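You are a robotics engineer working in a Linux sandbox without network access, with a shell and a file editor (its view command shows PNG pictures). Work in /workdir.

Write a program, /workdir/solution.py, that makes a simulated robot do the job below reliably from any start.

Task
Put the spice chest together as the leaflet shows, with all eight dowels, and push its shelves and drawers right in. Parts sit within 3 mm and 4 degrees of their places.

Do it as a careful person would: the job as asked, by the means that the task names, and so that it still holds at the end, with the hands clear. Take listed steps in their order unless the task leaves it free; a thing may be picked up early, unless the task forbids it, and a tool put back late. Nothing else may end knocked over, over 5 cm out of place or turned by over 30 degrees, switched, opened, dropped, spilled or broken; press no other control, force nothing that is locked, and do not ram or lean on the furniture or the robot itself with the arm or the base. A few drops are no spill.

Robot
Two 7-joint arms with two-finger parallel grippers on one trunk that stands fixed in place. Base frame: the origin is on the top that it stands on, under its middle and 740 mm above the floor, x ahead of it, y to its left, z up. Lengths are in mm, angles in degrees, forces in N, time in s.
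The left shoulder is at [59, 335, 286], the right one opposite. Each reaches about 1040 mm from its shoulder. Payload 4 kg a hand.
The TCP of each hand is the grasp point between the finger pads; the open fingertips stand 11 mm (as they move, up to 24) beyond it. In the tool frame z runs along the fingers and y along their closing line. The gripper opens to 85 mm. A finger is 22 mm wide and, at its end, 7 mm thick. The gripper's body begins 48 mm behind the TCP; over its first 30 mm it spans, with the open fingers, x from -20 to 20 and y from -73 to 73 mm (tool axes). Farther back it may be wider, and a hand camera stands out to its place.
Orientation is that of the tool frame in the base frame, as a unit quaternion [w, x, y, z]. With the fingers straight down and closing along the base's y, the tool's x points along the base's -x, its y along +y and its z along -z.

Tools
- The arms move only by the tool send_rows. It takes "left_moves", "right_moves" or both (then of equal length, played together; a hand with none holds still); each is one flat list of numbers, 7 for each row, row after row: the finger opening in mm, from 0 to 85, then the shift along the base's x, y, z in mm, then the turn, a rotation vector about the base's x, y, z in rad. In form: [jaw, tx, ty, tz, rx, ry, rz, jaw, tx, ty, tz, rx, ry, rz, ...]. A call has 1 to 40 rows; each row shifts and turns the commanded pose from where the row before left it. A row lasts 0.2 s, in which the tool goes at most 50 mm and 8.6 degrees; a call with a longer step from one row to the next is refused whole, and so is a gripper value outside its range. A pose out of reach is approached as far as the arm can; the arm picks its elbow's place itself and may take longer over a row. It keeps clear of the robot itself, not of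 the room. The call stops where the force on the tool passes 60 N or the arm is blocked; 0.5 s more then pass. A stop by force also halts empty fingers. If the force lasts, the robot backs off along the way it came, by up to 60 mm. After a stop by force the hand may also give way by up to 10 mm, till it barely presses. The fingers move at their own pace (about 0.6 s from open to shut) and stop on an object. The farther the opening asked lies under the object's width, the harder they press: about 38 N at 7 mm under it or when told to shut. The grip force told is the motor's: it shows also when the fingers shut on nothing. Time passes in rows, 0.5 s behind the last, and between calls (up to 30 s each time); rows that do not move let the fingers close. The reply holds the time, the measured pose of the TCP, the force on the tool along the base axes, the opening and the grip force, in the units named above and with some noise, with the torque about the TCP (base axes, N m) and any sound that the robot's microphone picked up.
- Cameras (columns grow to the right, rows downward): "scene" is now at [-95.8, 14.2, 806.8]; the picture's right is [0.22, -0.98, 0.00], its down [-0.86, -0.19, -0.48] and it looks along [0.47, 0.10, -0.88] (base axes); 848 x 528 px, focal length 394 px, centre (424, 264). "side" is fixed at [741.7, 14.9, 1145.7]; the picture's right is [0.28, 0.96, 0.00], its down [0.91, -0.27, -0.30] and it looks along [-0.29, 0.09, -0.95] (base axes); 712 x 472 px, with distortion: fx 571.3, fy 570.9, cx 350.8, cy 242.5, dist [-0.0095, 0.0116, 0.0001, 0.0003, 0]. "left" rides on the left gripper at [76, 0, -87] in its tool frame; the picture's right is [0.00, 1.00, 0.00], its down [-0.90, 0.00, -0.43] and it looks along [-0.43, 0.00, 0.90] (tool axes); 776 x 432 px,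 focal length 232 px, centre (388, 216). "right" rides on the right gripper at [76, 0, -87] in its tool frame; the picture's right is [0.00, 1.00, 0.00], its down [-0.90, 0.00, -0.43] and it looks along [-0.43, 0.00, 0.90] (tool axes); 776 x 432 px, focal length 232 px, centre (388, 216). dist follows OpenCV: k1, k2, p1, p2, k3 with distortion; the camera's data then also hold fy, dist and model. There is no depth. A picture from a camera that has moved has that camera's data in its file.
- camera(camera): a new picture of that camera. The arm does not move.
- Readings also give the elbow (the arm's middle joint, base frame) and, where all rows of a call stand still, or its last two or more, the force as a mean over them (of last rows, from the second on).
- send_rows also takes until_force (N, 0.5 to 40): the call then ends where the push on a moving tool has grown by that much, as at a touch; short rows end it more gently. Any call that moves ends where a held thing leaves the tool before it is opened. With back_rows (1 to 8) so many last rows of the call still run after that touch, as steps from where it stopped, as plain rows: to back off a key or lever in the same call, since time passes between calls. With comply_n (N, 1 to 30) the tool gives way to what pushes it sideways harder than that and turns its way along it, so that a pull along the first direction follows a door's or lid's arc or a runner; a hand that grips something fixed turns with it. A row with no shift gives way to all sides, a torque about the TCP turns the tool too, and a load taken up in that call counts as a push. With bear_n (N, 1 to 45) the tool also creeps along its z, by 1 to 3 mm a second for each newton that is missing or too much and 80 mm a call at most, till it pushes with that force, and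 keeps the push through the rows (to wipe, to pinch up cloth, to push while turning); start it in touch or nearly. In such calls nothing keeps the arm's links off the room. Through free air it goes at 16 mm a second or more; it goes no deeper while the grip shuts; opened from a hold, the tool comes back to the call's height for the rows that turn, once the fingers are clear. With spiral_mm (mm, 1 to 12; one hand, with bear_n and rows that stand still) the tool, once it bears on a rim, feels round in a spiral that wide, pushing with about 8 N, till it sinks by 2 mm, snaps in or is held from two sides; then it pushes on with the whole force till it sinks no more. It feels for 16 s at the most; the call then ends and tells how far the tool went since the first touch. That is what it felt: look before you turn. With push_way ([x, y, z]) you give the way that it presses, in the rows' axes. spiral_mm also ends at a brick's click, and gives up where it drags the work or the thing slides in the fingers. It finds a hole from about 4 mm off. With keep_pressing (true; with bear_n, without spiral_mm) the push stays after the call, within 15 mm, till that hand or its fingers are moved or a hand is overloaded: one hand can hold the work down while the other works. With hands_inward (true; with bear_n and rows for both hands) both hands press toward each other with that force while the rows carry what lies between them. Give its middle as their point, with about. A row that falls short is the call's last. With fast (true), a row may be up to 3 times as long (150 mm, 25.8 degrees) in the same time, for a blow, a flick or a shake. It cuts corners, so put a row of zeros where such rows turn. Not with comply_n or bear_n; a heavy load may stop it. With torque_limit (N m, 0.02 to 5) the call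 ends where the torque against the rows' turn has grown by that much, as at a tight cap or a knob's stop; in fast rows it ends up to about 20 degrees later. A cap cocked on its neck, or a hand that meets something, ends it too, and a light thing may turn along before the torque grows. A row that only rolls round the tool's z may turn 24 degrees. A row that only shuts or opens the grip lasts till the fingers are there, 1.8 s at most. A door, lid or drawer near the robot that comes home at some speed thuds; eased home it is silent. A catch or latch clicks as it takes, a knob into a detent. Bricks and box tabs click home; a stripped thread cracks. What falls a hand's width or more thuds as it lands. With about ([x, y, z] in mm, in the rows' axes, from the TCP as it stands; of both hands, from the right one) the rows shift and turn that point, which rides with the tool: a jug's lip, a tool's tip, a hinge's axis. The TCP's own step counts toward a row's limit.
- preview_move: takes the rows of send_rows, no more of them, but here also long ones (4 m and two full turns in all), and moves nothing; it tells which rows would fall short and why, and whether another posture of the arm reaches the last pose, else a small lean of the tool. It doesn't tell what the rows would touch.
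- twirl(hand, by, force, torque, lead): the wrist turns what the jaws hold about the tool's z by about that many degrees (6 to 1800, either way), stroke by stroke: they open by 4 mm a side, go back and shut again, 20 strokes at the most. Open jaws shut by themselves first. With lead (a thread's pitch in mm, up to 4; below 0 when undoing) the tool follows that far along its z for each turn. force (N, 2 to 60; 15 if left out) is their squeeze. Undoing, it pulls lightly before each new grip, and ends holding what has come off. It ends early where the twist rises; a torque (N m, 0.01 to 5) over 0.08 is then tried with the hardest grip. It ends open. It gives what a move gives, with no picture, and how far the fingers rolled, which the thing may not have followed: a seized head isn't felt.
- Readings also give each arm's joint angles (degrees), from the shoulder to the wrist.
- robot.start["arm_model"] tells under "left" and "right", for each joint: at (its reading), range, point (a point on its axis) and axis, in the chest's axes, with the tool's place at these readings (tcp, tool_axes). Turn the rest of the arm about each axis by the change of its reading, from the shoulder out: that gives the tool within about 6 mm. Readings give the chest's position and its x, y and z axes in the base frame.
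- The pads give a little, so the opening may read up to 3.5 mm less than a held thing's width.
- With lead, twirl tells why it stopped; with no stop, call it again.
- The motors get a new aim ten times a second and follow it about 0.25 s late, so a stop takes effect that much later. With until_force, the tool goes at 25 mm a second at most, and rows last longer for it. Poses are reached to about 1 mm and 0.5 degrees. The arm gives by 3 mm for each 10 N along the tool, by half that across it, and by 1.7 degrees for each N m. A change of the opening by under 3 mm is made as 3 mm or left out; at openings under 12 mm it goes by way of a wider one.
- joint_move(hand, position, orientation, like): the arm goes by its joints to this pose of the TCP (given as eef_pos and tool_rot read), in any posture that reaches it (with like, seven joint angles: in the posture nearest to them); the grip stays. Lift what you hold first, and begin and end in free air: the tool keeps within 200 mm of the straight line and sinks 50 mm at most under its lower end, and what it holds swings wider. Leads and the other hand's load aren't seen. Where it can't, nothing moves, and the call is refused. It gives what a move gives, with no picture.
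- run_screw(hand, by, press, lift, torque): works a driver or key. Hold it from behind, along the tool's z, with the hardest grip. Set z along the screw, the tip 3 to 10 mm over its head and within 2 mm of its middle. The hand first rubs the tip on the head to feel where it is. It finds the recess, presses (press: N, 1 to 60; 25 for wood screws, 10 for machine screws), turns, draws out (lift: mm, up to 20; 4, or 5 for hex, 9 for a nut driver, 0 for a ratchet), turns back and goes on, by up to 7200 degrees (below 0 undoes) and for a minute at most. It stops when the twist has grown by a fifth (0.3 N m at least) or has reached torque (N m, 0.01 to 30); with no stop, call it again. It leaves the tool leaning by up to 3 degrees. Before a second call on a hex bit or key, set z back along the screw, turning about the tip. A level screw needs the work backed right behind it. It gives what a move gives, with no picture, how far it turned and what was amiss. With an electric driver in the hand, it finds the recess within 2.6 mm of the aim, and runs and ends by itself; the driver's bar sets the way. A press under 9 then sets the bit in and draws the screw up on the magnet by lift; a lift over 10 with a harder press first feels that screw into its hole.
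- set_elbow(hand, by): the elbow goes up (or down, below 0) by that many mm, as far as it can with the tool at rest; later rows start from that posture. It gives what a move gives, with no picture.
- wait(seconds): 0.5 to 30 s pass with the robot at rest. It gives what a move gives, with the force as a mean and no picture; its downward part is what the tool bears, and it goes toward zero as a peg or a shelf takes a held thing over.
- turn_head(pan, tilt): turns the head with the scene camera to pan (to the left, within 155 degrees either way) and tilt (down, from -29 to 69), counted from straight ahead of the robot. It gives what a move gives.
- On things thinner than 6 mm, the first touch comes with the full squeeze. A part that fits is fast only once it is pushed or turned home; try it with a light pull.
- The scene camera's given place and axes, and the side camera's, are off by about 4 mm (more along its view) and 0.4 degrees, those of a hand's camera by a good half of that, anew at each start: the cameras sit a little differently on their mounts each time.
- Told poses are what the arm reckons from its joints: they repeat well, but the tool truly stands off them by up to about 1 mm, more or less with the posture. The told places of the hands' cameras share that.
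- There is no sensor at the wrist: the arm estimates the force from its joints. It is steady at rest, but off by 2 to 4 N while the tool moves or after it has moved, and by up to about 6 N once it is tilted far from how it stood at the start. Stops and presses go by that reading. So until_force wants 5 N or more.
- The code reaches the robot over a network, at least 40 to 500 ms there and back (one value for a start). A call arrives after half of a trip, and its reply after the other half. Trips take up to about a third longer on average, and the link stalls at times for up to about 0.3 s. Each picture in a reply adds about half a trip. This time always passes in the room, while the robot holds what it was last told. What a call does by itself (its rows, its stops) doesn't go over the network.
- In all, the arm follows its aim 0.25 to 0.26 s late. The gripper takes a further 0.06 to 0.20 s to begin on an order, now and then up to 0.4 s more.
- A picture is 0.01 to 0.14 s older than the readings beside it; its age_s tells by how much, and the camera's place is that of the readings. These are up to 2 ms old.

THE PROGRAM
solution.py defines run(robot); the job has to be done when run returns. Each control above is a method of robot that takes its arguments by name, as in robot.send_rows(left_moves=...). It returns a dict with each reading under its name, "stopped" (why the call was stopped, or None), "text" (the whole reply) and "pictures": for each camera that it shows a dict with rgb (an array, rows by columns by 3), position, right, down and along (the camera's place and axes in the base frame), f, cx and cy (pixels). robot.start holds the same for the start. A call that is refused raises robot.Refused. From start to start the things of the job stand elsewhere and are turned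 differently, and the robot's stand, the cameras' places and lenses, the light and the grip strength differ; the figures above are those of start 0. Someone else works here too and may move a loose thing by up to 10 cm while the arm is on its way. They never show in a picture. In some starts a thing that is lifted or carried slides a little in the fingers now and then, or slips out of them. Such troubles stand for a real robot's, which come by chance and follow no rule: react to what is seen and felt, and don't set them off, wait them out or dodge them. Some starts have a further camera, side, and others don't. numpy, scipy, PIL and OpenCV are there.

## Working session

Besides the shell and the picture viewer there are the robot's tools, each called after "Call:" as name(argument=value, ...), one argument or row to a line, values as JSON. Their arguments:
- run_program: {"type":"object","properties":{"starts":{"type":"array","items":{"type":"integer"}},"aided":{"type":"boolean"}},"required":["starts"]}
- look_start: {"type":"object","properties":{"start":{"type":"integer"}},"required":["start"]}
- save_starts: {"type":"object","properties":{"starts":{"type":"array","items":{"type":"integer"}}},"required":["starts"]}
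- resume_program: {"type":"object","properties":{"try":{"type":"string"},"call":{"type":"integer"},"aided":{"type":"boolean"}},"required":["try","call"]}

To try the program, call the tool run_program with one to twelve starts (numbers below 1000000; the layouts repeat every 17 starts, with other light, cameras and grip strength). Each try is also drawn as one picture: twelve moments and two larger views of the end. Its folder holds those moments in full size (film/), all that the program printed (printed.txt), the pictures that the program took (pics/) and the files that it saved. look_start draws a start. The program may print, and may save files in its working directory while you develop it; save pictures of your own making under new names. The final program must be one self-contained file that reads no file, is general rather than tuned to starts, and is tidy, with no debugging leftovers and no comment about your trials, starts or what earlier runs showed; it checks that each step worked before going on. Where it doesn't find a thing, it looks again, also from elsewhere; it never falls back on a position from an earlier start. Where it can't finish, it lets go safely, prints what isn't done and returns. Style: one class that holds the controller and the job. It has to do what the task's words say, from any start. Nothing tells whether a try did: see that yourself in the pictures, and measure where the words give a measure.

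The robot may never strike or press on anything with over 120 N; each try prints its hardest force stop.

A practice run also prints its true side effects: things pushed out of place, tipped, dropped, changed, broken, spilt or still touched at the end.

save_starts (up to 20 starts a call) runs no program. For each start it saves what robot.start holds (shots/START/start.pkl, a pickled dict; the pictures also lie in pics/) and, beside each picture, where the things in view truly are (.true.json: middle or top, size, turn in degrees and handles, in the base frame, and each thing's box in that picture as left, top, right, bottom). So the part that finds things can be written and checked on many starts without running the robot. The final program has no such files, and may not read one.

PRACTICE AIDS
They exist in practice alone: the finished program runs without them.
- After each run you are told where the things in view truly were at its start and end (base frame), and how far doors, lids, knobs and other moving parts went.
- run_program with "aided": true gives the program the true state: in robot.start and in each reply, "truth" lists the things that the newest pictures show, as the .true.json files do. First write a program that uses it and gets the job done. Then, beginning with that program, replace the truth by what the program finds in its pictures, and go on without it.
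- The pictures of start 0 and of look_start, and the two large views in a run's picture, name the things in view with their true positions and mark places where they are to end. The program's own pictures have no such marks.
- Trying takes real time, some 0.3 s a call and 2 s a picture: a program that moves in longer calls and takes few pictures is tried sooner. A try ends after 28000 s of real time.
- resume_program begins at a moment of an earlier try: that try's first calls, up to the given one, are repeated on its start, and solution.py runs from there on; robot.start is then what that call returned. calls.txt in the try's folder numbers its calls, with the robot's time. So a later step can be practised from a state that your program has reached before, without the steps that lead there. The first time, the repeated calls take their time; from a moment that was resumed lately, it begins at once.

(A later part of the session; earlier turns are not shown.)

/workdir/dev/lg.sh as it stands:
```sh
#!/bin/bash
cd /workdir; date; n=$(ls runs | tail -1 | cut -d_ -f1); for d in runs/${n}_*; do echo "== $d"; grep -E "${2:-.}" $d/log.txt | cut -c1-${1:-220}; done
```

Call:
run_program(
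  starts=[60,61,63,64,65,66,67],
  aided=true,
)

```text
start 60: the program ran to its end; ended at 1180 s after 768 calls; force stops 0; side effects: none; picture: runs/027_start60/film.png
truly, at the start (base frame, mm): chest plinth middle [410.0, 107.0, 13.0], turned 34.0 degrees; chest side middle [257.0, -67.0, 82.0], turned 54.0 degrees; chest side middle [299.0, -8.0, 82.0], turned -126.0 degrees; chest back middle [66.0, -64.0, 82.0], turned 37.0 degrees; chest shelf middle [138.0, -160.0, 62.0], turned 37.0 degrees; chest shelf middle [103.0, -113.0, 62.0], turned 37.0 degrees; fluted dowel middle [348.0, -225.0, 26.0], turned 29.0 degrees; fluted dowel middle [379.0, -207.0, 26.0], turned 29.0 degrees; fluted dowel middle [410.0, -189.0, 26.0], turned 29.0 degrees; fluted dowel middle [442.0, -172.0, 26.0], turned 29.0 degrees; fluted dowel middle [326.0, -186.0, 26.0], turned 29.0 degrees; fluted dowel middle [358.0, -169.0, 26.0], turned 29.0 degrees; fluted dowel middle [389.0, -151.0, 26.0], turned 29.0 degrees; fluted dowel middle [420.0, -134.0, 26.0], turned 29.0 degrees; chest top middle [675.0, 368.0, 27.0], turned 37.0 degrees; spice drawer middle [776.0, 218.0, 21.0], turned -31.0 degrees
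truly, at the end (base frame, mm): chest plinth middle [280.0, 186.0, 13.0], turned 50.0 degrees; chest side middle [235.0, 133.0, 100.0], turned 50.0 degrees; chest side middle [324.0, 242.0, 100.0], turned -130.0 degrees; chest back middle [240.0, 221.0, 100.0], turned 51.0 degrees; chest shelf middle [283.0, 184.0, 74.0], turned -129.0 degrees; chest shelf middle [283.0, 183.0, 126.0], turned -129.0 degrees; fluted dowel middle [263.0, 110.0, 28.0], turned 95.0 degrees; fluted dowel middle [304.0, 258.0, 28.0], turned -99.0 degrees; fluted dowel middle [215.0, 150.0, 28.0], turned 23.0 degrees; fluted dowel middle [352.0, 218.0, 28.0], turned 39.0 degrees; fluted dowel middle [304.0, 258.0, 170.0], turned 36.0 degrees; fluted dowel middle [215.0, 150.0, 169.0], turned 110.0 degrees; fluted dowel middle [351.0, 218.0, 170.0], turned 35.0 degrees; fluted dowel middle [262.0, 110.0, 169.0], turned 38.0 degrees; chest top middle [280.0, 187.0, 201.0], turned 50.0 degrees; spice drawer middle [290.0, 178.0, 47.0], turned 51.0 degrees
ALL DONE

start 61: the program ran to its end; ended at 1220 s after 725 calls; force stops 0; side effects: none; picture: runs/027_start61/film.png
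truly, at the start (base frame, mm): chest plinth middle [435.0, 93.0, 13.0], turned 40.0 degrees; chest side middle [229.0, -8.0, 82.0], turned 50.0 degrees; chest side middle [275.0, 47.0, 82.0], turned -130.0 degrees; chest back middle [116.0, -203.0, 82.0], turned 70.0 degrees; chest shelf middle [229.0, -243.0, 62.0], turned 70.0 degrees; chest shelf middle [175.0, -224.0, 62.0], turned 70.0 degrees; fluted dowel middle [355.0, -195.0, 26.0], turned 34.0 degrees; fluted dowel middle [385.0, -175.0, 26.0], turned 34.0 degrees; fluted dowel middle [415.0, -155.0, 26.0], turned 34.0 degrees; fluted dowel middle [444.0, -134.0, 26.0], turned 34.0 degrees; fluted dowel middle [330.0, -159.0, 26.0], turned 34.0 degrees; fluted dowel middle [360.0, -139.0, 26.0], turned 34.0 degrees; fluted dowel middle [390.0, -118.0, 26.0], turned 34.0 degrees; fluted dowel middle [420.0, -98.0, 26.0], turned 34.0 degrees; chest top middle [701.0, 416.0, 27.0], turned 49.0 degrees; spice drawer middle [835.0, 285.0, 21.0], turned 18.0 degrees
truly, at the end (base frame, mm): chest plinth middle [287.0, 225.0, 13.0], turned 54.0 degrees; chest side middle [245.0, 168.0, 100.0], turned 54.0 degrees; chest side middle [327.0, 282.0, 100.0], turned -126.0 degrees; chest back middle [244.0, 255.0, 100.0], turned -126.0 degrees; chest shelf middle [291.0, 222.0, 74.0], turned -126.0 degrees; chest shelf middle [291.0, 222.0, 126.0], turned -126.0 degrees; fluted dowel middle [275.0, 147.0, 28.0], turned 43.0 degrees; fluted dowel middle [225.0, 183.0, 28.0], turned 66.0 degrees; fluted dowel middle [357.0, 261.0, 28.0], turned 100.0 degrees; fluted dowel middle [306.0, 297.0, 28.0], turned 99.0 degrees; fluted dowel middle [275.0, 147.0, 169.0], turned 99.0 degrees; fluted dowel middle [224.0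, 183.0, 169.0], turned 114.0 degrees; fluted dowel middle [357.0, 261.0, 170.0], turned 69.0 degrees; fluted dowel middle [306.0, 297.0, 169.0], turned 54.0 degrees; chest top middle [287.0, 224.0, 201.0], turned 54.0 degrees; spice drawer middle [300.0, 215.0, 47.0], turned 53.0 degrees
ALL DONE

start 63: the program ran to its end; ended at 631 s after 400 calls; force stops 0; side effects: none; picture: runs/027_start63/film.png
truly, at the start (base frame, mm): chest plinth middle [409.0, 112.0, 13.0], turned 38.0 degrees; chest side middle [265.0, -58.0, 82.0], turned 33.0 degrees; chest side middle [325.0, -18.0, 82.0], turned -147.0 degrees; chest back middle [79.0, -107.0, 82.0], turned 38.0 degrees; chest shelf middle [153.0, -202.0, 62.0], turned 38.0 degrees; chest shelf middle [117.0, -156.0, 62.0], turned 38.0 degrees; fluted dowel middle [372.0, -192.0, 26.0], turned 37.0 degrees; fluted dowel middle [400.0, -170.0, 26.0], turned 37.0 degrees; fluted dowel middle [429.0, -149.0, 26.0], turned 37.0 degrees; fluted dowel middle [457.0, -127.0, 26.0], turned 37.0 degrees; fluted dowel middle [345.0, -157.0, 26.0], turned 37.0 degrees; fluted dowel middle [374.0, -136.0, 26.0], turned 37.0 degrees; fluted dowel middle [402.0, -114.0, 26.0], turned 37.0 degrees; fluted dowel middle [431.0, -92.0, 26.0], turned 37.0 degrees; chest top middle [755.0, 425.0, 27.0], turned -116.0 degrees; spice drawer middle [826.0, 254.0, 21.0], turned -136.0 degrees
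truly, at the end (base frame, mm): chest plinth middle [297.0, 201.0, 13.0], turned -59.0 degrees; chest side middle [262.0, 262.0, 100.0], turned -59.0 degrees; chest side middle [335.0, 143.0, 100.0], turned 121.0 degrees; chest back middle [343.0, 229.0, 100.0], turned -58.0 degrees; chest shelf middle [294.0, 199.0, 74.0], turned 122.0 degrees; chest shelf middle [114.0, -152.0, 62.0], turned 38.0 degrees; fluted dowel middle [345.0, -157.0, 26.0], turned 38.0 degrees; fluted dowel middle [373.0, -135.0, 26.0], turned 38.0 degrees; fluted dowel middle [402.0, -113.0, 26.0], turned 38.0 degrees; fluted dowel middle [430.0, -91.0, 26.0], turned 38.0 degrees; chest top middle [755.0, 425.0, 27.0], turned -116.0 degrees; spice drawer middle [826.0, 254.0, 21.0], turned -136.0 degrees; spice drawer middle [548.0, 270.0, 21.0], turned 39.0 degrees; spice drawer middle [520.0, -6.0, 21.0], turned -137.0 degrees; spice chest leaflet middle [479.0, 487.0, 133.0], turned 45.0 degrees
GAVE UP the shelf 1 the right arm finds no free way

start 64: the program ran to its end; ended at 941 s after 553 calls; force stops 0; side effects: chest side left on the floor; chest side right on the floor; picture: runs/027_start64/film.png
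truly, at the start (base frame, mm): chest plinth middle [504.0, -18.0, 13.0], turned 39.0 degrees; chest side middle [302.0, 50.0, 82.0], turned 30.0 degrees; chest side middle [364.0, 86.0, 82.0], turned -150.0 degrees; chest back middle [91.0, -59.0, 82.0], turned 70.0 degrees; chest shelf middle [203.0, -101.0, 62.0], turned 70.0 degrees; chest shelf middle [149.0, -81.0, 62.0], turned 70.0 degrees; fluted dowel middle [306.0, -209.0, 26.0], turned 54.0 degrees; fluted dowel middle [327.0, -180.0, 26.0], turned 54.0 degrees; fluted dowel middle [348.0, -151.0, 26.0], turned 54.0 degrees; fluted dowel middle [369.0, -122.0, 26.0], turned 54.0 degrees; fluted dowel middle [270.0, -184.0, 26.0], turned 54.0 degrees; fluted dowel middle [291.0, -154.0, 26.0], turned 54.0 degrees; fluted dowel middle [312.0, -125.0, 26.0], turned 54.0 degrees; fluted dowel middle [334.0, -96.0, 26.0], turned 54.0 degrees; chest top middle [756.0, 406.0, 27.0], turned -142.0 degrees; spice drawer middle [851.0, 260.0, 21.0], turned 65.0 degrees
truly, at the end (base frame, mm): chest plinth middle [527.0, 5.0, 13.0], turned -3.0 degrees; chest side middle [970.0, -573.0, -732.0], turned 46.0 degrees; chest side middle [755.0, -215.0, -732.0], turned -164.0 degrees; chest back middle [585.0, -27.0, 46.0], turned -175.0 degrees; chest shelf middle [187.0, -93.0, 62.0], turned 69.0 degrees; chest shelf middle [132.0, -73.0, 62.0], turned 69.0 degrees; fluted dowel middle [456.0, -26.0, 28.0], turned 32.0 degrees; fluted dowel middle [457.0, 36.0, 28.0], turned 40.0 degrees; fluted dowel middle [596.0, -34.0, 28.0], turned 56.0 degrees; fluted dowel middle [599.0, 29.0, 28.0], turned 55.0 degrees; fluted dowel middle [21.0, -277.0, 4.0], turned -69.0 degrees; fluted dowel middle [293.0, -159.0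, 26.0], turned 56.0 degrees; fluted dowel middle [314.0, -130.0, 26.0], turned 68.0 degrees; fluted dowel middle [334.0, -100.0, 26.0], turned 46.0 degrees; chest top middle [756.0, 406.0, 27.0], turned -142.0 degrees; spice drawer middle [851.0, 260.0, 21.0], turned 65.0 degrees
GAVE UP the back the plinth cannot be found where a hand could take it

start 65: the program ran to its end; ended at 1178 s after 747 calls; force stops 0; side effects: none; picture: runs/027_start65/film.png
truly, at the start (base frame, mm): chest plinth middle [441.0, 73.0, 13.0], turned -47.0 degrees; chest side middle [232.0, -42.0, 82.0], turned 53.0 degrees; chest side middle [275.0, 16.0, 82.0], turned -127.0 degrees; chest back middle [159.0, -169.0, 82.0], turned 36.0 degrees; chest shelf middle [231.0, -266.0, 62.0], turned 36.0 degrees; chest shelf middle [196.0, -219.0, 62.0], turned 36.0 degrees; fluted dowel middle [428.0, -208.0, 26.0], turned 57.0 degrees; fluted dowel middle [448.0, -178.0, 26.0], turned 57.0 degrees; fluted dowel middle [467.0, -148.0, 26.0], turned 57.0 degrees; fluted dowel middle [487.0, -118.0, 26.0], turned 57.0 degrees; fluted dowel middle [391.0, -184.0, 26.0], turned 57.0 degrees; fluted dowel middle [411.0, -154.0, 26.0], turned 57.0 degrees; fluted dowel middle [431.0, -124.0, 26.0], turned 57.0 degrees; fluted dowel middle [451.0, -94.0, 26.0], turned 57.0 degrees; chest top middle [656.0, 371.0, 27.0], turned 144.0 degrees; spice drawer middle [817.0, 248.0, 21.0], turned 53.0 degrees
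truly, at the end (base frame, mm): chest plinth middle [450.0, 46.0, 13.0], turned 34.0 degrees; chest side middle [391.0, 8.0, 100.0], turned 34.0 degrees; chest side middle [507.0, 86.0, 100.0], turned -146.0 degrees; chest back middle [420.0, 90.0, 100.0], turned 34.0 degrees; chest shelf middle [452.0, 43.0, 74.0], turned -146.0 degrees; chest shelf middle [452.0, 43.0, 126.0], turned -146.0 degrees; fluted dowel middle [411.0, -22.0, 28.0], turned -160.0 degrees; fluted dowel middle [376.0, 30.0, 27.0], turned 138.0 degrees; fluted dowel middle [527.0, 56.0, 28.0], turned 158.0 degrees; fluted dowel middle [493.0, 108.0, 28.0], turned 126.0 degrees; fluted dowel middle [411.0, -21.0, 170.0], turned 79.0 degrees; fluted dowel middle [376.0, 30.0, 169.0], turned 78.0 degrees; fluted dowel middle [527.0, 57.0, 169.0], turned 64.0 degrees; fluted dowel middle [493.0, 108.0, 169.0], turned 94.0 degrees; chest top middle [449.0, 47.0, 201.0], turned 34.0 degrees; spice drawer middle [457.0, 35.0, 47.0], turned 35.0 degrees
ALL DONE

start 66: the program ran to its end; ended at 1422 s after 863 calls; force stops 0; side effects: none; picture: runs/027_start66/film.png
truly, at the start (base frame, mm): chest plinth middle [488.0, 68.0, 13.0], turned 132.0 degrees; chest side middle [244.0, 3.0, 82.0], turned 13.0 degrees; chest side middle [314.0, 19.0, 82.0], turned -167.0 degrees; chest back middle [87.0, -58.0, 82.0], turned 48.0 degrees; chest shelf middle [177.0, -138.0, 62.0], turned 48.0 degrees; chest shelf middle [133.0, -99.0, 62.0], turned 48.0 degrees; fluted dowel middle [366.0, -209.0, 26.0], turned 62.0 degrees; fluted dowel middle [383.0, -177.0, 26.0], turned 62.0 degrees; fluted dowel middle [400.0, -146.0, 26.0], turned 62.0 degrees; fluted dowel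 middle [417.0, -114.0, 26.0], turned 62.0 degrees; fluted dowel middle [327.0, -188.0, 26.0], turned 62.0 degrees; fluted dowel middle [344.0, -156.0, 26.0], turned 62.0 degrees; fluted dowel middle [362.0, -125.0, 26.0], turned 62.0 degrees; fluted dowel middle [379.0, -93.0, 26.0], turned 62.0 degrees; chest top middle [732.0, 453.0, 27.0], turned -122.0 degrees; spice drawer middle [829.0, 273.0, 21.0], turned -124.0 degrees
truly, at the end (base frame, mm): chest plinth middle [457.0, 36.0, 13.0], turned 12.0 degrees; chest side middle [389.0, 23.0, 100.0], turned 12.0 degrees; chest side middle [526.0, 52.0, 100.0], turned -168.0 degrees; chest back middle [447.0, 88.0, 100.0], turned 12.0 degrees; chest shelf middle [458.0, 32.0, 74.0], turned -168.0 degrees; chest shelf middle [458.0, 32.0, 126.0], turned -168.0 degrees; chest top middle [457.0, 36.0, 201.0], turned 12.0 degrees; spice drawer middle [460.0, 24.0, 47.0], turned 12.0 degrees; spice drawer middle [460.0, 23.0, 99.0], turned 12.0 degrees; spice drawer middle [460.0, 22.0, 151.0], turned 12.0 degrees; spice chest leaflet middle [373.0, 478.0, 133.0], turned 31.0 degrees
ALL DONE

start 67: the program ran to its end; ended at 819 s after 608 calls; force stops 0; side effects: none; picture: runs/027_start67/film.png
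truly, at the start (base frame, mm): chest plinth middle [445.0, 107.0, 13.0], turned 140.0 degrees; chest side middle [246.0, 17.0, 82.0], turned 25.0 degrees; chest side middle [311.0, 48.0, 82.0], turned -155.0 degrees; chest back middle [174.0, -183.0, 82.0], turned 39.0 degrees; chest shelf middle [250.0, -276.0, 62.0], turned 39.0 degrees; chest shelf middle [213.0, -231.0, 62.0], turned 39.0 degrees; fluted dowel middle [373.0, -172.0, 26.0], turned 47.0 degrees; fluted dowel middle [397.0, -145.0, 26.0], turned 47.0 degrees; fluted dowel middle [422.0, -119.0, 26.0], turned 47.0 degrees; fluted dowel middle [446.0, -93.0, 26.0], turned 47.0 degrees; fluted dowel middle [341.0, -142.0, 26.0], turned 47.0 degrees; fluted dowel middle [365.0, -116.0, 26.0], turned 47.0 degrees; fluted dowel middle [389.0, -89.0, 26.0], turned 47.0 degrees; fluted dowel middle [414.0, -63.0, 26.0], turned 47.0 degrees; chest top middle [668.0, 407.0, 27.0], turned 47.0 degrees; spice drawer middle [808.0, 329.0, 21.0], turned 127.0 degrees
truly, at the end (base frame, mm): chest plinth middle [505.0, 34.0, 13.0], turned -7.0 degrees; chest side middle [401.0, 384.0, 55.0], turned 122.0 degrees; chest side middle [589.0, 25.0, 101.0], turned 172.0 degrees; chest back middle [573.0, 180.0, 45.0], turned 136.0 degrees; chest shelf middle [503.0, 26.0, 39.0], turned -8.0 degrees; chest shelf middle [503.0, 24.0, 47.0], turned -7.0 degrees; fluted dowel middle [430.0, 7.0, 27.0], turned -82.0 degrees; fluted dowel middle [438.0, 69.0, 27.0], turned -68.0 degrees; fluted dowel middle [403.0, 448.0, 101.0], turned -169.0 degrees; fluted dowel middle [356.0, 212.0, 4.0], turned 41.0 degrees; fluted dowel middle [389.0, -89.0, 26.0], turned 47.0 degrees; fluted dowel middle [414.0, -63.0,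 26.0], turned 47.0 degrees; chest top middle [668.0, 407.0, 27.0], turned 47.0 degrees; spice drawer middle [808.0, 329.0, 21.0], turned 127.0 degrees; spice drawer middle [555.0, 240.0, 21.0], turned 60.0 degrees; spice drawer middle [714.0, 142.0, 21.0], turned 51.0 degrees
GAVE UP dowel 2 of the side left the plinth cannot be found where a hand could take it
```

```bash
cd /workdir && dev/lg.sh 200 'MISHAP|STOP|LOST|GAVE|MOVED|REFUSED|tight|Error|fetch|DROP' | cut -c1-200 | head -90
```

```text
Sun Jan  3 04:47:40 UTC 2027
== runs/027_start60
181@310 LOST joint_move stopped (left hand): the held thing left the tool; the commanded pose is now the measured one [('left', array([454., -86., 125.])), ('right', array([ 369., -418.,  380.]))] []
181@310 MISHAP the dowel 2 has slipped out of the fingers
202@353 REFUSED [ 63.9  28.5  -2.1 104.1  59.   80.3 118.4] [ 70.57  49.57  -0.97 139.68  93.02  68.93 170.08]
720@1096 LOST joint_move stopped (left hand): the held thing left the tool; the commanded pose is now the measured one [('left', array([496.,  61.,  94.])), ('right', array([ 369., -419.,  380.]))] []
720@1096 MISHAP the drawer red has slipped out of the fingers
== runs/027_start61
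670@1106 fetch drawer red 9.3 [575. 275.] 59.99999999999999
== runs/027_start63
198@295    MOVED drawer green [-65.25 -55.91   0.     0.     0.    -0.81]
338@526 REFUSED [104.9 -21.7  -7.1 118.4  49.9  74.2  50.6] [133.9   22.05  -5.83 131.83  49.06 109.45 107.77]
340@528 REFUSED [112.8   0.6 -12.8 124.6  49.4  92.   79.4] [133.9   22.05  -5.83 131.83  49.06 109.45 107.77]
362@564 REFUSED [175.5  33.1  45.4 139.   43.9  84.3 116.8] [117.98 -15.     1.51 122.67  31.   113.85 105.43]
363@564 REFUSED [175.5  33.1  45.4 139.   43.9  84.3 116.8] [146.74   9.05  23.45 130.83  37.45  99.07 111.11]
364@566 STOP send_rows None ["left hand out of reach, approached as far as the arm can: row 7 (row 7: the arm would meet the robot's body; short by 6.0 mm and 3.0 degrees)"]
364@566 MISHAP the left hand was stopped: out of reach
387@602 MISHAP the right arm finds no free way
388@602 MISHAP the right arm finds no free way
389@602 MISHAP the right arm finds no free way
390@602 MISHAP the right arm finds no free way
391@602 MISHAP the right arm finds no free way
392@602 MISHAP the right arm finds no free way
393@602 MISHAP the right arm finds no free way
394@602 MISHAP the right arm finds no free way
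394@602 GAVE UP the shelf 1 the right arm finds no free way
== runs/027_start64
342@511 MISHAP the chest is not where it was
372@562 MISHAP the plinth cannot be found where a hand could take it
402@623 MISHAP the plinth cannot be found where a hand could take it
432@684 MISHAP the plinth cannot be found where a hand could take it
462@745 MISHAP the plinth cannot be found where a hand could take it
492@807 MISHAP the plinth cannot be found where a hand could take it
522@867 MISHAP the plinth cannot be found where a hand could take it
552@928 MISHAP the plinth cannot be found where a hand could take it
552@928 GAVE UP the back the plinth cannot be found where a hand could take it
== runs/027_start65
662@1016    tight way 9.975464820861816
692@1067 fetch drawer red 8.6 [550. 275.] 29.999999999999996
== runs/027_start66
344@558 MISHAP the side right does not go onto its dowels
683@1066 LOST send_rows stopped in row 5 (left hand): the held thing left the tool; the commanded pose is now the measured one [('left', array([749., 441., 236.])), ('right', array([ 370., -418.,  380
683@1066 MISHAP the top has slipped out of the fingers
701@1101 REFUSED [ -2.7  51.3  -4.1  28.3  20.   88.8 122.5] [ 34.74  50.27  -0.54  33.17 -14.94 110.22 -50.33]
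702@1101 REFUSED [ -2.7  51.3  -4.1  28.3  20.   88.8 122.5] [16.02 50.79 -2.32 30.74  2.53 99.51 36.08]
830@1348    tight way 7.257160663604736
832@1353 REFUSED [   5.8   57.8    3.4   28.1   -9.    83.3 -149.6] [ 25.2   36.57  15.36  27.47  -1.31  69.36 -57.88]
835@1361 REFUSED [ 24.7  37.1  14.   26.2  -0.2  70.4 -58.2] [44.78 69.82  0.23 31.    6.32 89.58 32.75]
== runs/027_start67
473@604 MISHAP the dowel 3 does not go into its hole
488@613 MISHAP the chest is not where it was
508@642 MISHAP the plinth cannot be found where a hand could take it
527@673 MISHAP the plinth cannot be found where a hand could take it
546@704 MISHAP the plinth cannot be found where a hand could take it
565@735 MISHAP the plinth cannot be found where a hand could take it
584@765 MISHAP the plinth cannot be found where a hand could take it
603@795 MISHAP the plinth cannot be found where a hand could take it
603@795 GAVE UP dowel 2 of the side left the plinth cannot be found where a hand could take it
604@811 STOP send_rows stopped in row 25 (left hand): the force on the tool changed by as much as was asked; the commanded pose now lies on the row's line, as far along as the tool got []
```

View /workdir/runs/027_start64/film.png

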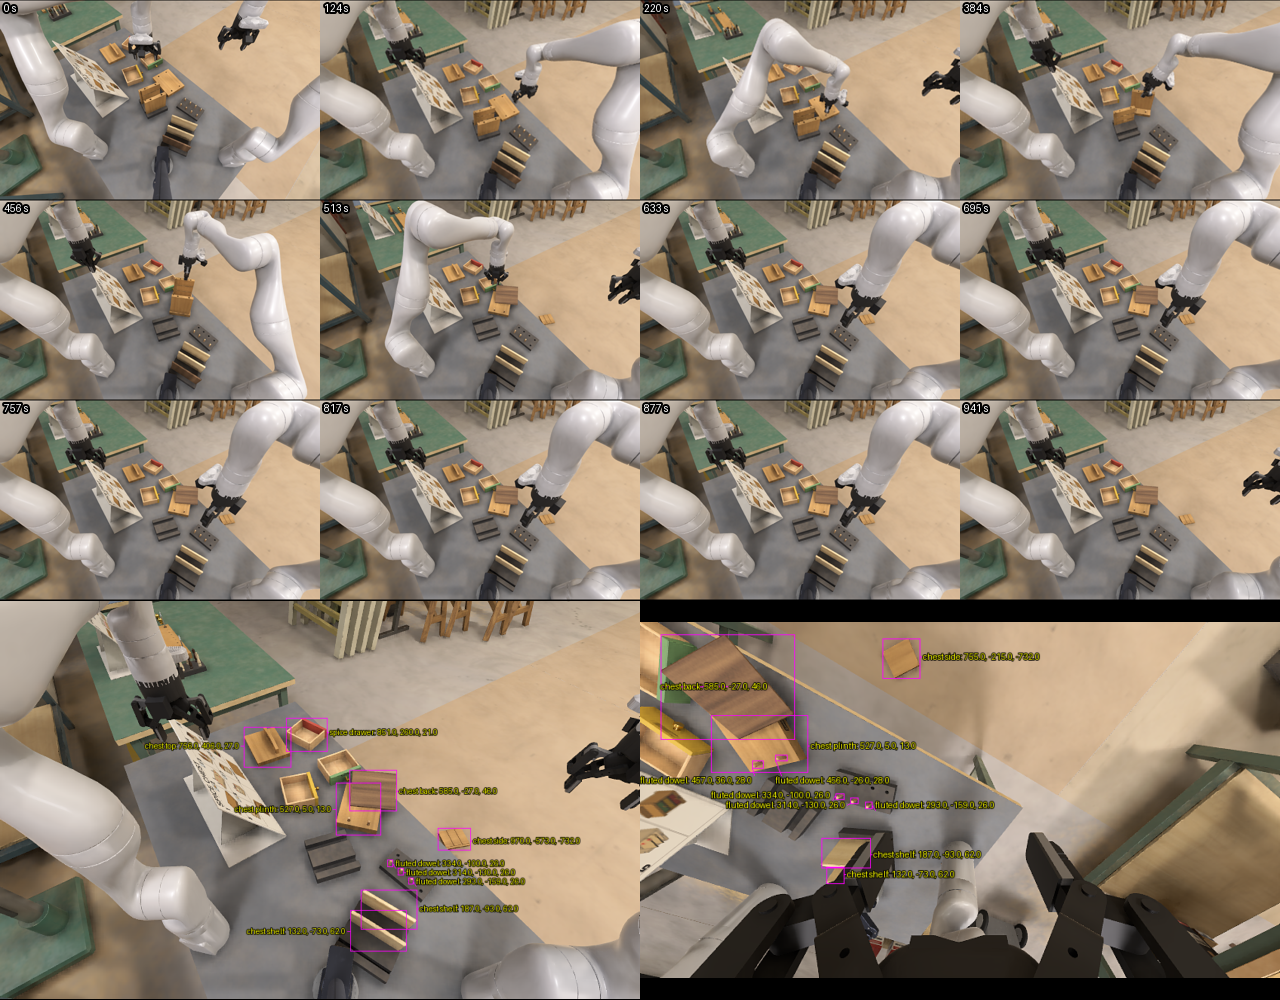

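```bash
cd /workdir && awk -F@ '$1>=225 && $1<=343' runs/027_start64/log.txt | cut -c1-230
```

```text
228@363    sight plinth right 0.84 91 [-0.03  0.3  -0.69  0.45]
228@363    register 0.95 61 [ 0.05 -0.08 -0.12  0.    0.   -0.  ]
228@363 MARK making room before the plinth
229@363 take side left right cost 3.1 16
232@370    sight side left right 0.89 368 [ 0.48  3.51 -0.76 -0.24]
232@370    refine side left 0.97 124 [ 0.08 -0.25  0.43  0.09 -0.06  0.07]
234@373    sight side left right 0.87 337 [ 0.03  0.09 -0.35 -0.06]
234@373    refine side left 1.00 115 [ 0.01 -0.18  0.13  0.07 -0.01  0.04]
241@384 MARK side left brought
242@384    HELD off side left [ 0.7 -0.8 -0.2] yaw 0 tilt 0
243@384    sight plinth right 0.92 144 [ 0.14  0.14 -0.63 -0.13]
243@384    register 0.94 91 [-0.09 -0.13 -0.06  0.   -0.    0.  ]
243@384    grip q 0.95 176 [-0.35  0.28  0.33  0.14  0.19 -0.25]
249@389    sight plinth right 0.95 145 [-0.38 -0.19 -0.83 -0.04]
249@389    register 0.95 78 [-0.18  0.29 -0.12 -0.01 -0.01  0.  ]
249@389    grip q 0.92 177 [ 0.27  0.18  0.28 -0.01 -0.01  0.06]
256@398       4.3/4 4.4/8 4.7/13 5.3/17 5.4/19 5.3/0 side [-0.8  1.3] [1. 3.]
258@398    sight plinth right 0.91 146 [ 0.18 -0.37 -0.77  0.11]
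258@398    register 0.97 74 [ 0.1  -0.2  -0.28  0.01  0.01 -0.  ]
258@398    grip q 0.80 177 [ 0.33 -0.28 -0.62 -0.23  1.33  0.09]
258@398    seat [-0.34 -1.83 18.14 -1.26  0.01  0.04]
261@400    sight plinth right 0.89 145 [ 0.17  0.67 -0.61 -0.14]
261@400    register 0.97 77 [-0.34 -0.08  0.18  0.   -0.01  0.  ]
261@400    grip q 0.87 176 [-1.09  0.11  0.1   0.04 -0.06  0.07]
272@412       5.5/1 10.8/-1 13.5/0 17.1/0 20.6/0 22.0/4 22.1/10 22.5/13 22.7/19 22.3/1 side [ 0.4 -1.3] [ 0. -4.]
274@412    sight plinth right 0.84 144 [-0.32  0.02 -0.78 -0.1 ]
274@412    register 0.97 79 [ 0.05  0.03 -0.31  0.    0.    0.01]
274@412    grip q 0.90 176 [-0.04  0.06  0.3   0.08  0.11 -0.22]
274@412    seat [ 0.03  1.07  0.55 -0.15  0.02  0.17]
276@416    offset [ 0.03  1.07  0.55 -0.15  0.02  0.17]
276@416    truth [('plinth', [525, 1, 13], 1, 0, [0.0, 26.0]), ('t side', [455, 2, 101], 1, 1, [26.0, 175.0]), ('t side', [364, 86, 82], -151, 180, [8.0, 156.0])]
276@416 MARK the side left
277@416 take side right right cost 1.9 16
279@419    sight side right right 0.84 164 [-0.37 -0.4  -0.19 -0.29]
279@419    refine side right 0.95 80 [-0.01 -0.1   0.11 -0.04 -0.01  0.02]
281@422    sight side right right 0.96 181 [-0.12  0.11 -0.22 -0.03]
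281@422    refine side right 0.99 124 [ 0.1  -0.03  0.07 -0.   -0.05 -0.02]
288@434 MARK side right brought
289@434    HELD off side right [ 2.4 -0.2  2.5] yaw 0 tilt 179
290@434    sight plinth right 0.93 190 [ 0.35  0.36 -0.83  0.31]
290@434    register 0.90 288 [ 0.18  0.07 -0.14  0.01 -0.01 -0.04]
290@434    grip q 0.87 213 [0.58 0.63 2.67 0.12 0.13 0.52]
294@437    sight plinth right 0.94 183 [-0.05 -0.38 -0.67 -0.05]
294@437    register 0.94 286 [ 0.33  0.14 -0.22  0.    0.   -0.03]
294@437    grip q 0.89 222 [-0.57 -0.39 -2.78  0.14 -0.14 -0.67]
307@452       6.8/-1 8.0/3 14.0/0 16.5/-2 20.1/0 20.9/3 21.5/8 23.4/8 23.5/12 23.5/17 23.0/0 side [ 0.2 -0.8] [ 1. -3.]
309@452    sight plinth right 0.89 179 [-0.02  0.3  -0.53  0.12]
309@452    register 0.96 231 [-0.01 -0.05  0.01 -0.   -0.   -0.03]
309@452    grip q 0.85 202 [ 0.23 -0.1   0.08 -0.27  0.18  0.17]
309@452    seat [-0.07 -0.89 -0.21 -0.35 -0.21 -0.13]
311@456    offset [-0.07 -0.89 -0.21 -0.35 -0.21 -0.13]
311@456    truth [('plinth', [525, 1, 13], 1, 0, [0.0, 26.0]), ('t side', [455, 1, 100], 1, 0, [26.0, 174.0]), ('t side', [594, 4, 101], -179, 179, [26.0, 175.0])]
311@456 MARK the side right
312@456 take back left cost 5.1 6
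316@470    sight back left 0.89 199 [ 1.25  3.85  0.96 -0.08]
316@470    refine back 0.95 46 [ 0.06  0.05 -0.11 -0.03  0.03 -0.05]
318@473    sight back left 0.94 205 [-0.07 -0.41  0.8   0.06]
318@473    refine back 0.98 52 [-0.27  0.02 -0.2  -0.01 -0.07  0.04]
324@485 MARK back brought
325@485    HELD off back [-0.2  0.8 -0.1] yaw 0 tilt 1
326@485    sight plinth left 0.95 248 [ 1.78 -1.53 -0.35 -0.61]
326@485    register 0.94 354 [ 0.42 -1.28  0.21 -0.    0.04  0.02]
326@485    grip q 0.89 55 [-0.66  0.42  0.44 -0.23  0.67  0.38]
329@487    sight plinth left 0.93 229 [ 0.48  0.18 -0.02  0.1 ]
329@487    register 0.94 355 [-0.25 -0.79  0.03 -0.01  0.02 -0.01]
329@487    grip q 0.93 48 [-4.23 -0.2   3.22 -0.1  -3.81 -0.25]
337@505    sight plinth left 0.77 249 [1.56 0.85 1.99 0.09]
337@505    register 0.95 377 [ 0.01 -2.37  2.09 -0.01 -0.   -0.  ]
337@505    grip q 0.90 45 [ 0.79 -0.28 -2.3  -0.04 -0.3  -0.18]
337@505    corners [-66.72   2.78   8.03  66.27   1.61   7.78] lag [-0.29 -0.3   4.3  -0.19 -0.44  0.3 ] [-0.1  1.3  4.5]
338@509    slid [-0.24  0.75 -0.31 -0.19 -0.1   0.19] [1.8 1.  0.1]
342@511    sight plinth left 0.27 167 [-23.49   4.78   0.21  -4.17]
342@511    sight plinth scene 0.39 307 [ 4.28  3.89  0.1  -3.42]
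342@511    sight plinth left 0.27 167 [-23.49   4.78   0.21  -4.17]
342@511 MISHAP the chest is not where it was
342@511 MARK mishap 342
343@511    seek ['drawer red'] [1.73 1.3  1.05 1.27]
343@511    review drawer red 0.74 250 merit 1.73
343@511    seek ['block'] [1.43 1.22 1.16 1.01]
343@511    review block 0.47 220 merit 1.43
343@511    seek ['shelfrack'] [1.51 1.04 1.03 1.06]
343@511    review shelfrack 0.36 232 merit 1.51
```

```bash
cd /workdir && awk -F@ '$1>=415 && $1<=490' runs/027_start67/log.txt | cut -c1-230; ls runs/027_start67 runs/027_start67/film; cat dev/vw.py
```

```text
426@561       4.5/4 4.7/11 4.7/15 6.8/17 7.0/22 9.1/26 10.7/27 15.0/26 17.1/29 20.9/28 22.1/33 22.2/39 21.8/3 side [ 0.4 -0. ] [0. 1.]
426@561    stands out -1.4483127183228532
427@562 MARK dowel 1 of the side left
428@562 take dowel 3 left cost 7.7 8
431@565    sight dowel 3 left 0.87 173 [ 0.28 -0.11  0.42 -0.24]
431@565    refine dowel 3 1.00 21 [-0.32  0.09 -0.09  0.01 -0.05  0.  ]
433@568    sight dowel 3 left 0.91 185 [ 0.08 -0.39 -0.18  0.06]
433@568    refine dowel 3 1.00 21 [-0.1   0.04 -0.06  0.09 -0.01 -0.  ]
440@577    HELD off dowel 3 [ 0.2  1.5 -0.4] yaw 0 tilt 1
441@577    sight plinth left 0.88 297 [ 0.38 -0.07 -0.05 -0.03]
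441@577    register 0.93 250 [ 0.49  0.19 -0.3  -0.    0.01  0.  ]
441@577    grip q 0.43 30 [-0.    0.   -0.04 -0.   -0.    0.  ]
441@577    refine side left 0.89 60 [-0.    0.06  0.01 -0.02 -0.01  0.01]
451@587       7.0/1 8.0/6 8.4/11 9.1/15 10.1/15 10.1/0 side [-0.5 -0.1] [ 1. -1.]
452@587    grip q 0.57 30 [ 0.    0.   -6.44 -0.    0.    0.  ]
452@587    depth 0.6422714839958985
455@588    sight plinth left 0.54 301 [ 2.91 -0.51  0.22  0.21]
455@588    sight plinth scene 0.67 211 [11.19  0.64  0.02 -4.27]
455@588    sight plinth left 0.54 301 [-11.21  -0.63   0.25   4.29]
455@588    register 0.48 244 [ 1.82 -0.95 -0.09  0.04  0.08 -0.01]
455@588    grip q 0.62 30 [ 0.    0.   -0.06 -0.    0.    0.  ]
455@588    refine side left 0.32 64 [-0.05 -0.45  0.01  0.18 -0.33 -0.11]
461@595       -4.3/56 -4.4/37 side [ 0.9 -2.4] [-3. -0.]
462@595    grip q 0.59 30 [ 0.   -0.   -0.84  0.   -0.   -0.  ]
462@595    depth -8.265603246149965
465@596    sight plinth left 0.53 301 [ 3.53 -0.04  0.82 -0.59]
465@596    sight plinth scene 0.71 204 [9.19 4.69 0.38 0.27]
465@596    sight plinth left 0.42 299 [-7.77 -3.71 -0.61 -0.8 ]
465@596    grip q 0.58 30 [-0.    0.   -0.16 -0.    0.   -0.  ]
465@596    refine side left 0.26 38 [ 0.08 -0.05 -0.02  0.02  0.6  -0.04]
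471@602       -6.4/56 -6.5/33 side [ 3.3 -1.1] [3. 6.]
472@602    grip q 0.52 30 [ 0.   -0.    0.17  0.    0.   -0.  ]
472@602    depth -9.315048759052587
473@604 MISHAP the dowel 3 does not go into its hole
473@604 MARK mishap 473
474@604    seek ['plinth'] [0.75 0.82 0.63 0.61]
474@604    review plinth 0.53 237 merit 0.82
477@605    sight plinth left 0.39 257 [ 0.1  -4.89 -0.51 -0.54]
477@605    sight plinth scene 0.59 247 [ 20.05 -11.19   0.02   2.63]
477@605    sight plinth left 0.42 257 [-20.09   6.46  -0.38  -3.33]
477@605    grip q 0.59 30 [0.  0.  5.4 0.  0.  0. ]
477@605    refine side left 0.14 60 [-0.03  0.   -0.   -0.   -0.21 -0.02]
484@612       -0.4/21 0.1/24 0.0/7 side [0.6 0.9] [-3.  2.]
485@612    grip q 0.51 30 [-0.    0.   -8.52 -0.   -0.   -0.  ]
485@612    depth -11.493116744125274
488@613    sight plinth left 0.30 274 [-5.9   2.28 -0.38 -0.5 ]
488@613    sight plinth scene 0.49 303 [ 4.06 -0.43  0.17 -0.57]
488@613    sight plinth left 0.30 274 [-5.9   2.28 -0.38 -0.5 ]
488@613 MISHAP the chest is not where it was
488@613 MARK mishap 488
runs/027_start67:
calls.txt
dump.pkl
film
film.png
log.txt
pics
printed.txt
solution.py

runs/027_start67/film:
00_0s.png
01_122s.png
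02_245s.png
03_373s.png
04_440s.png
05_513s.png
06_605s.png
07_642s.png
08_680s.png
09_712s.png
10_765s.png
11_819s.png
"""vw.py run n [n...] : overlay of known things on the snaps with these call numbers (state after the snap = next snap's where if -a)"""
import sys; sys.path.insert(0,'/workdir/dev')
from off import *
def load(run):
    d=pickle.load(open(f'/workdir/runs/{run}/dump.pkl','rb')); s=job(d['start']); s.say=print
    return d,s
def getv(d,s,n):
    v=[v for v in d['views'] if v['n']==n][0]
    s.where=dict(v['where']); s.group=dict(v['group']); h=v['hand']; s.mount[h]=v['mount'].copy(); s.held=dict(v.get('helds') or {**dict.fromkeys(HANDS),h:v['held']}); s.state=dict(s.state)
    for k,T in (v.get('tools') or {h:v['tool']}).items():
        x,y,z,w=Rotation.from_matrix(T[:3,:3]).as_quat(); s.state[k+'_eef_pos']=T[:3,3]; s.state[k+'_tool_rot']=[w,x,y,z]
    return mkview(s,h,v,v['q'],v['jaw']),v
if __name__=='__main__':
    d,s=load(sys.argv[1]); ims=[]
    for n in sys.argv[2:]:
        raw=n.endswith('r'); V,v=getv(d,s,int(n.rstrip('r')))
        names=s.riders('plinth')+[x[0] for x in s.held.values() if x]
        ims.append(overlay(s,V,{} if raw else {k:s.where[k] for k in names},2,not raw))
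    cv2.imwrite('/tmp/m.png',np.vstack(ims))
```

```bash
cd /workdir && awk -F@ '$1>=370 && $1<=428' runs/027_start67/log.txt | cut -c1-250; sed -n '450,462p' runs/027_start67/calls.txt | cut -c1-250; python3 dev/vw.py 027_start67 440 452r 454r
```

```text
373@506    sight plinth right 0.73 333 [-0.28  0.   -0.59  0.37]
373@506    register 0.93 331 [ 0.51 -0.51  0.61 -0.03 -0.01 -0.01]
373@506    grip q 0.98 125 [ 0.2   0.07 -0.31  0.08  0.21 -0.08]
373@506    corners [-66.76  -0.43  10.63  66.24  -0.26   9.36] lag [-0.89 -1.01  0.02  0.11  0.12  0.06] [2.1 0.9 1.1]
374@508    slid [-0.83 -0.87 -0.2  -0.05  0.1   0.22] [ 2.8  0.4 -0.2]
376@510 push shelf 1 right cost 1.2 [ 0.    0.93 -0.37] [1. 0. 0.]
380@513    sight plinth right 0.73 317 [-0.37 -0.19 -0.34  0.21]
380@513    register 0.93 402 [ 0.07  0.42 -0.9  -0.01 -0.01 -0.05]
380@513    refine shelf 1 0.91 129 [ 0.32  0.    0.39  1.01 -0.22  0.15]
382@517    pushed [ 0.41  0.3  -0.4   0.05  0.08  0.02] [ 1.6 -0.7  1. ]
385@518    sight plinth right 0.82 282 [ 0.28 -0.15 -0.59 -0.27]
385@518    register 0.92 381 [ 0.1  -0.04 -0.01 -0.01  0.01  0.01]
385@518    refine shelf 1 0.96 83 [ 0.14  0.04  0.18  0.08 -0.13  0.26]
385@518    out seen -0.0 felt -2.5
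385@518    truth [('plinth', [505, 34, 13], -7, 0, [0.0, 26.0]), (' shelf', [504, 30, 74], -7, 0, [70.0, 78.0]), (' shelf', [504, 30, 126], -7, 0, [122.0, 130.0])]
385@518 MARK the shelf 1
386@518 take dowel 1 left cost 9.5 8
390@529    sight dowel 1 left 0.85 161 [-0.18  0.14  0.32  0.17]
390@529    refine dowel 1 1.00 21 [-0.47 -0.   -0.11 -0.04 -0.08  0.  ]
392@532    sight dowel 1 left 0.84 136 [-0.02 -0.23  0.3   0.17]
392@532    refine dowel 1 0.95 20 [-0.02  0.02 -0.02  0.03  0.    0.  ]
400@541    HELD off dowel 1 [ 0.1  0.4 -0.2] yaw -31 tilt 0
401@541    sight plinth left 0.84 296 [0.34 0.5  0.47 0.35]
401@541    register 0.94 317 [ 0.04 -0.68  0.11  0.02 -0.02 -0.02]
401@541    grip q 0.59 30 [ 0.    0.   -2.07  0.   -0.   -0.  ]
401@541    refine side left 0.83 52 [ 0.   -0.16 -0.04  0.08 -0.03 -0.02]
408@547       4.9/5 5.9/9 6.5/13 6.6/17 6.6/2 side [0.2 0.5] [-0. -0.]
409@547    grip q 0.84 22 [0.   0.   2.63 0.   0.   0.  ]
409@547    depth 6.245387531416725
426@561       4.5/4 4.7/11 4.7/15 6.8/17 7.0/22 9.1/26 10.7/27 15.0/26 17.1/29 20.9/28 22.1/33 22.2/39 21.8/3 side [ 0.4 -0. ] [0. 1.]
426@561    stands out -1.4483127183228532
427@562 MARK dowel 1 of the side left
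428@562 take dowel 3 left cost 7.7 8
450 585.6 s send_rows
451 586.6 s send_rows
452 586.6 s camera
453 588.2 s send_rows
454 588.3 s camera
455 588.4 s camera
456 590.4 s send_rows
457 591.2 s send_rows
458 592.0 s send_rows
459 592.7 s send_rows
460 593.9 s send_rows
461 594.8 s send_rows
462 594.9 s camera
```

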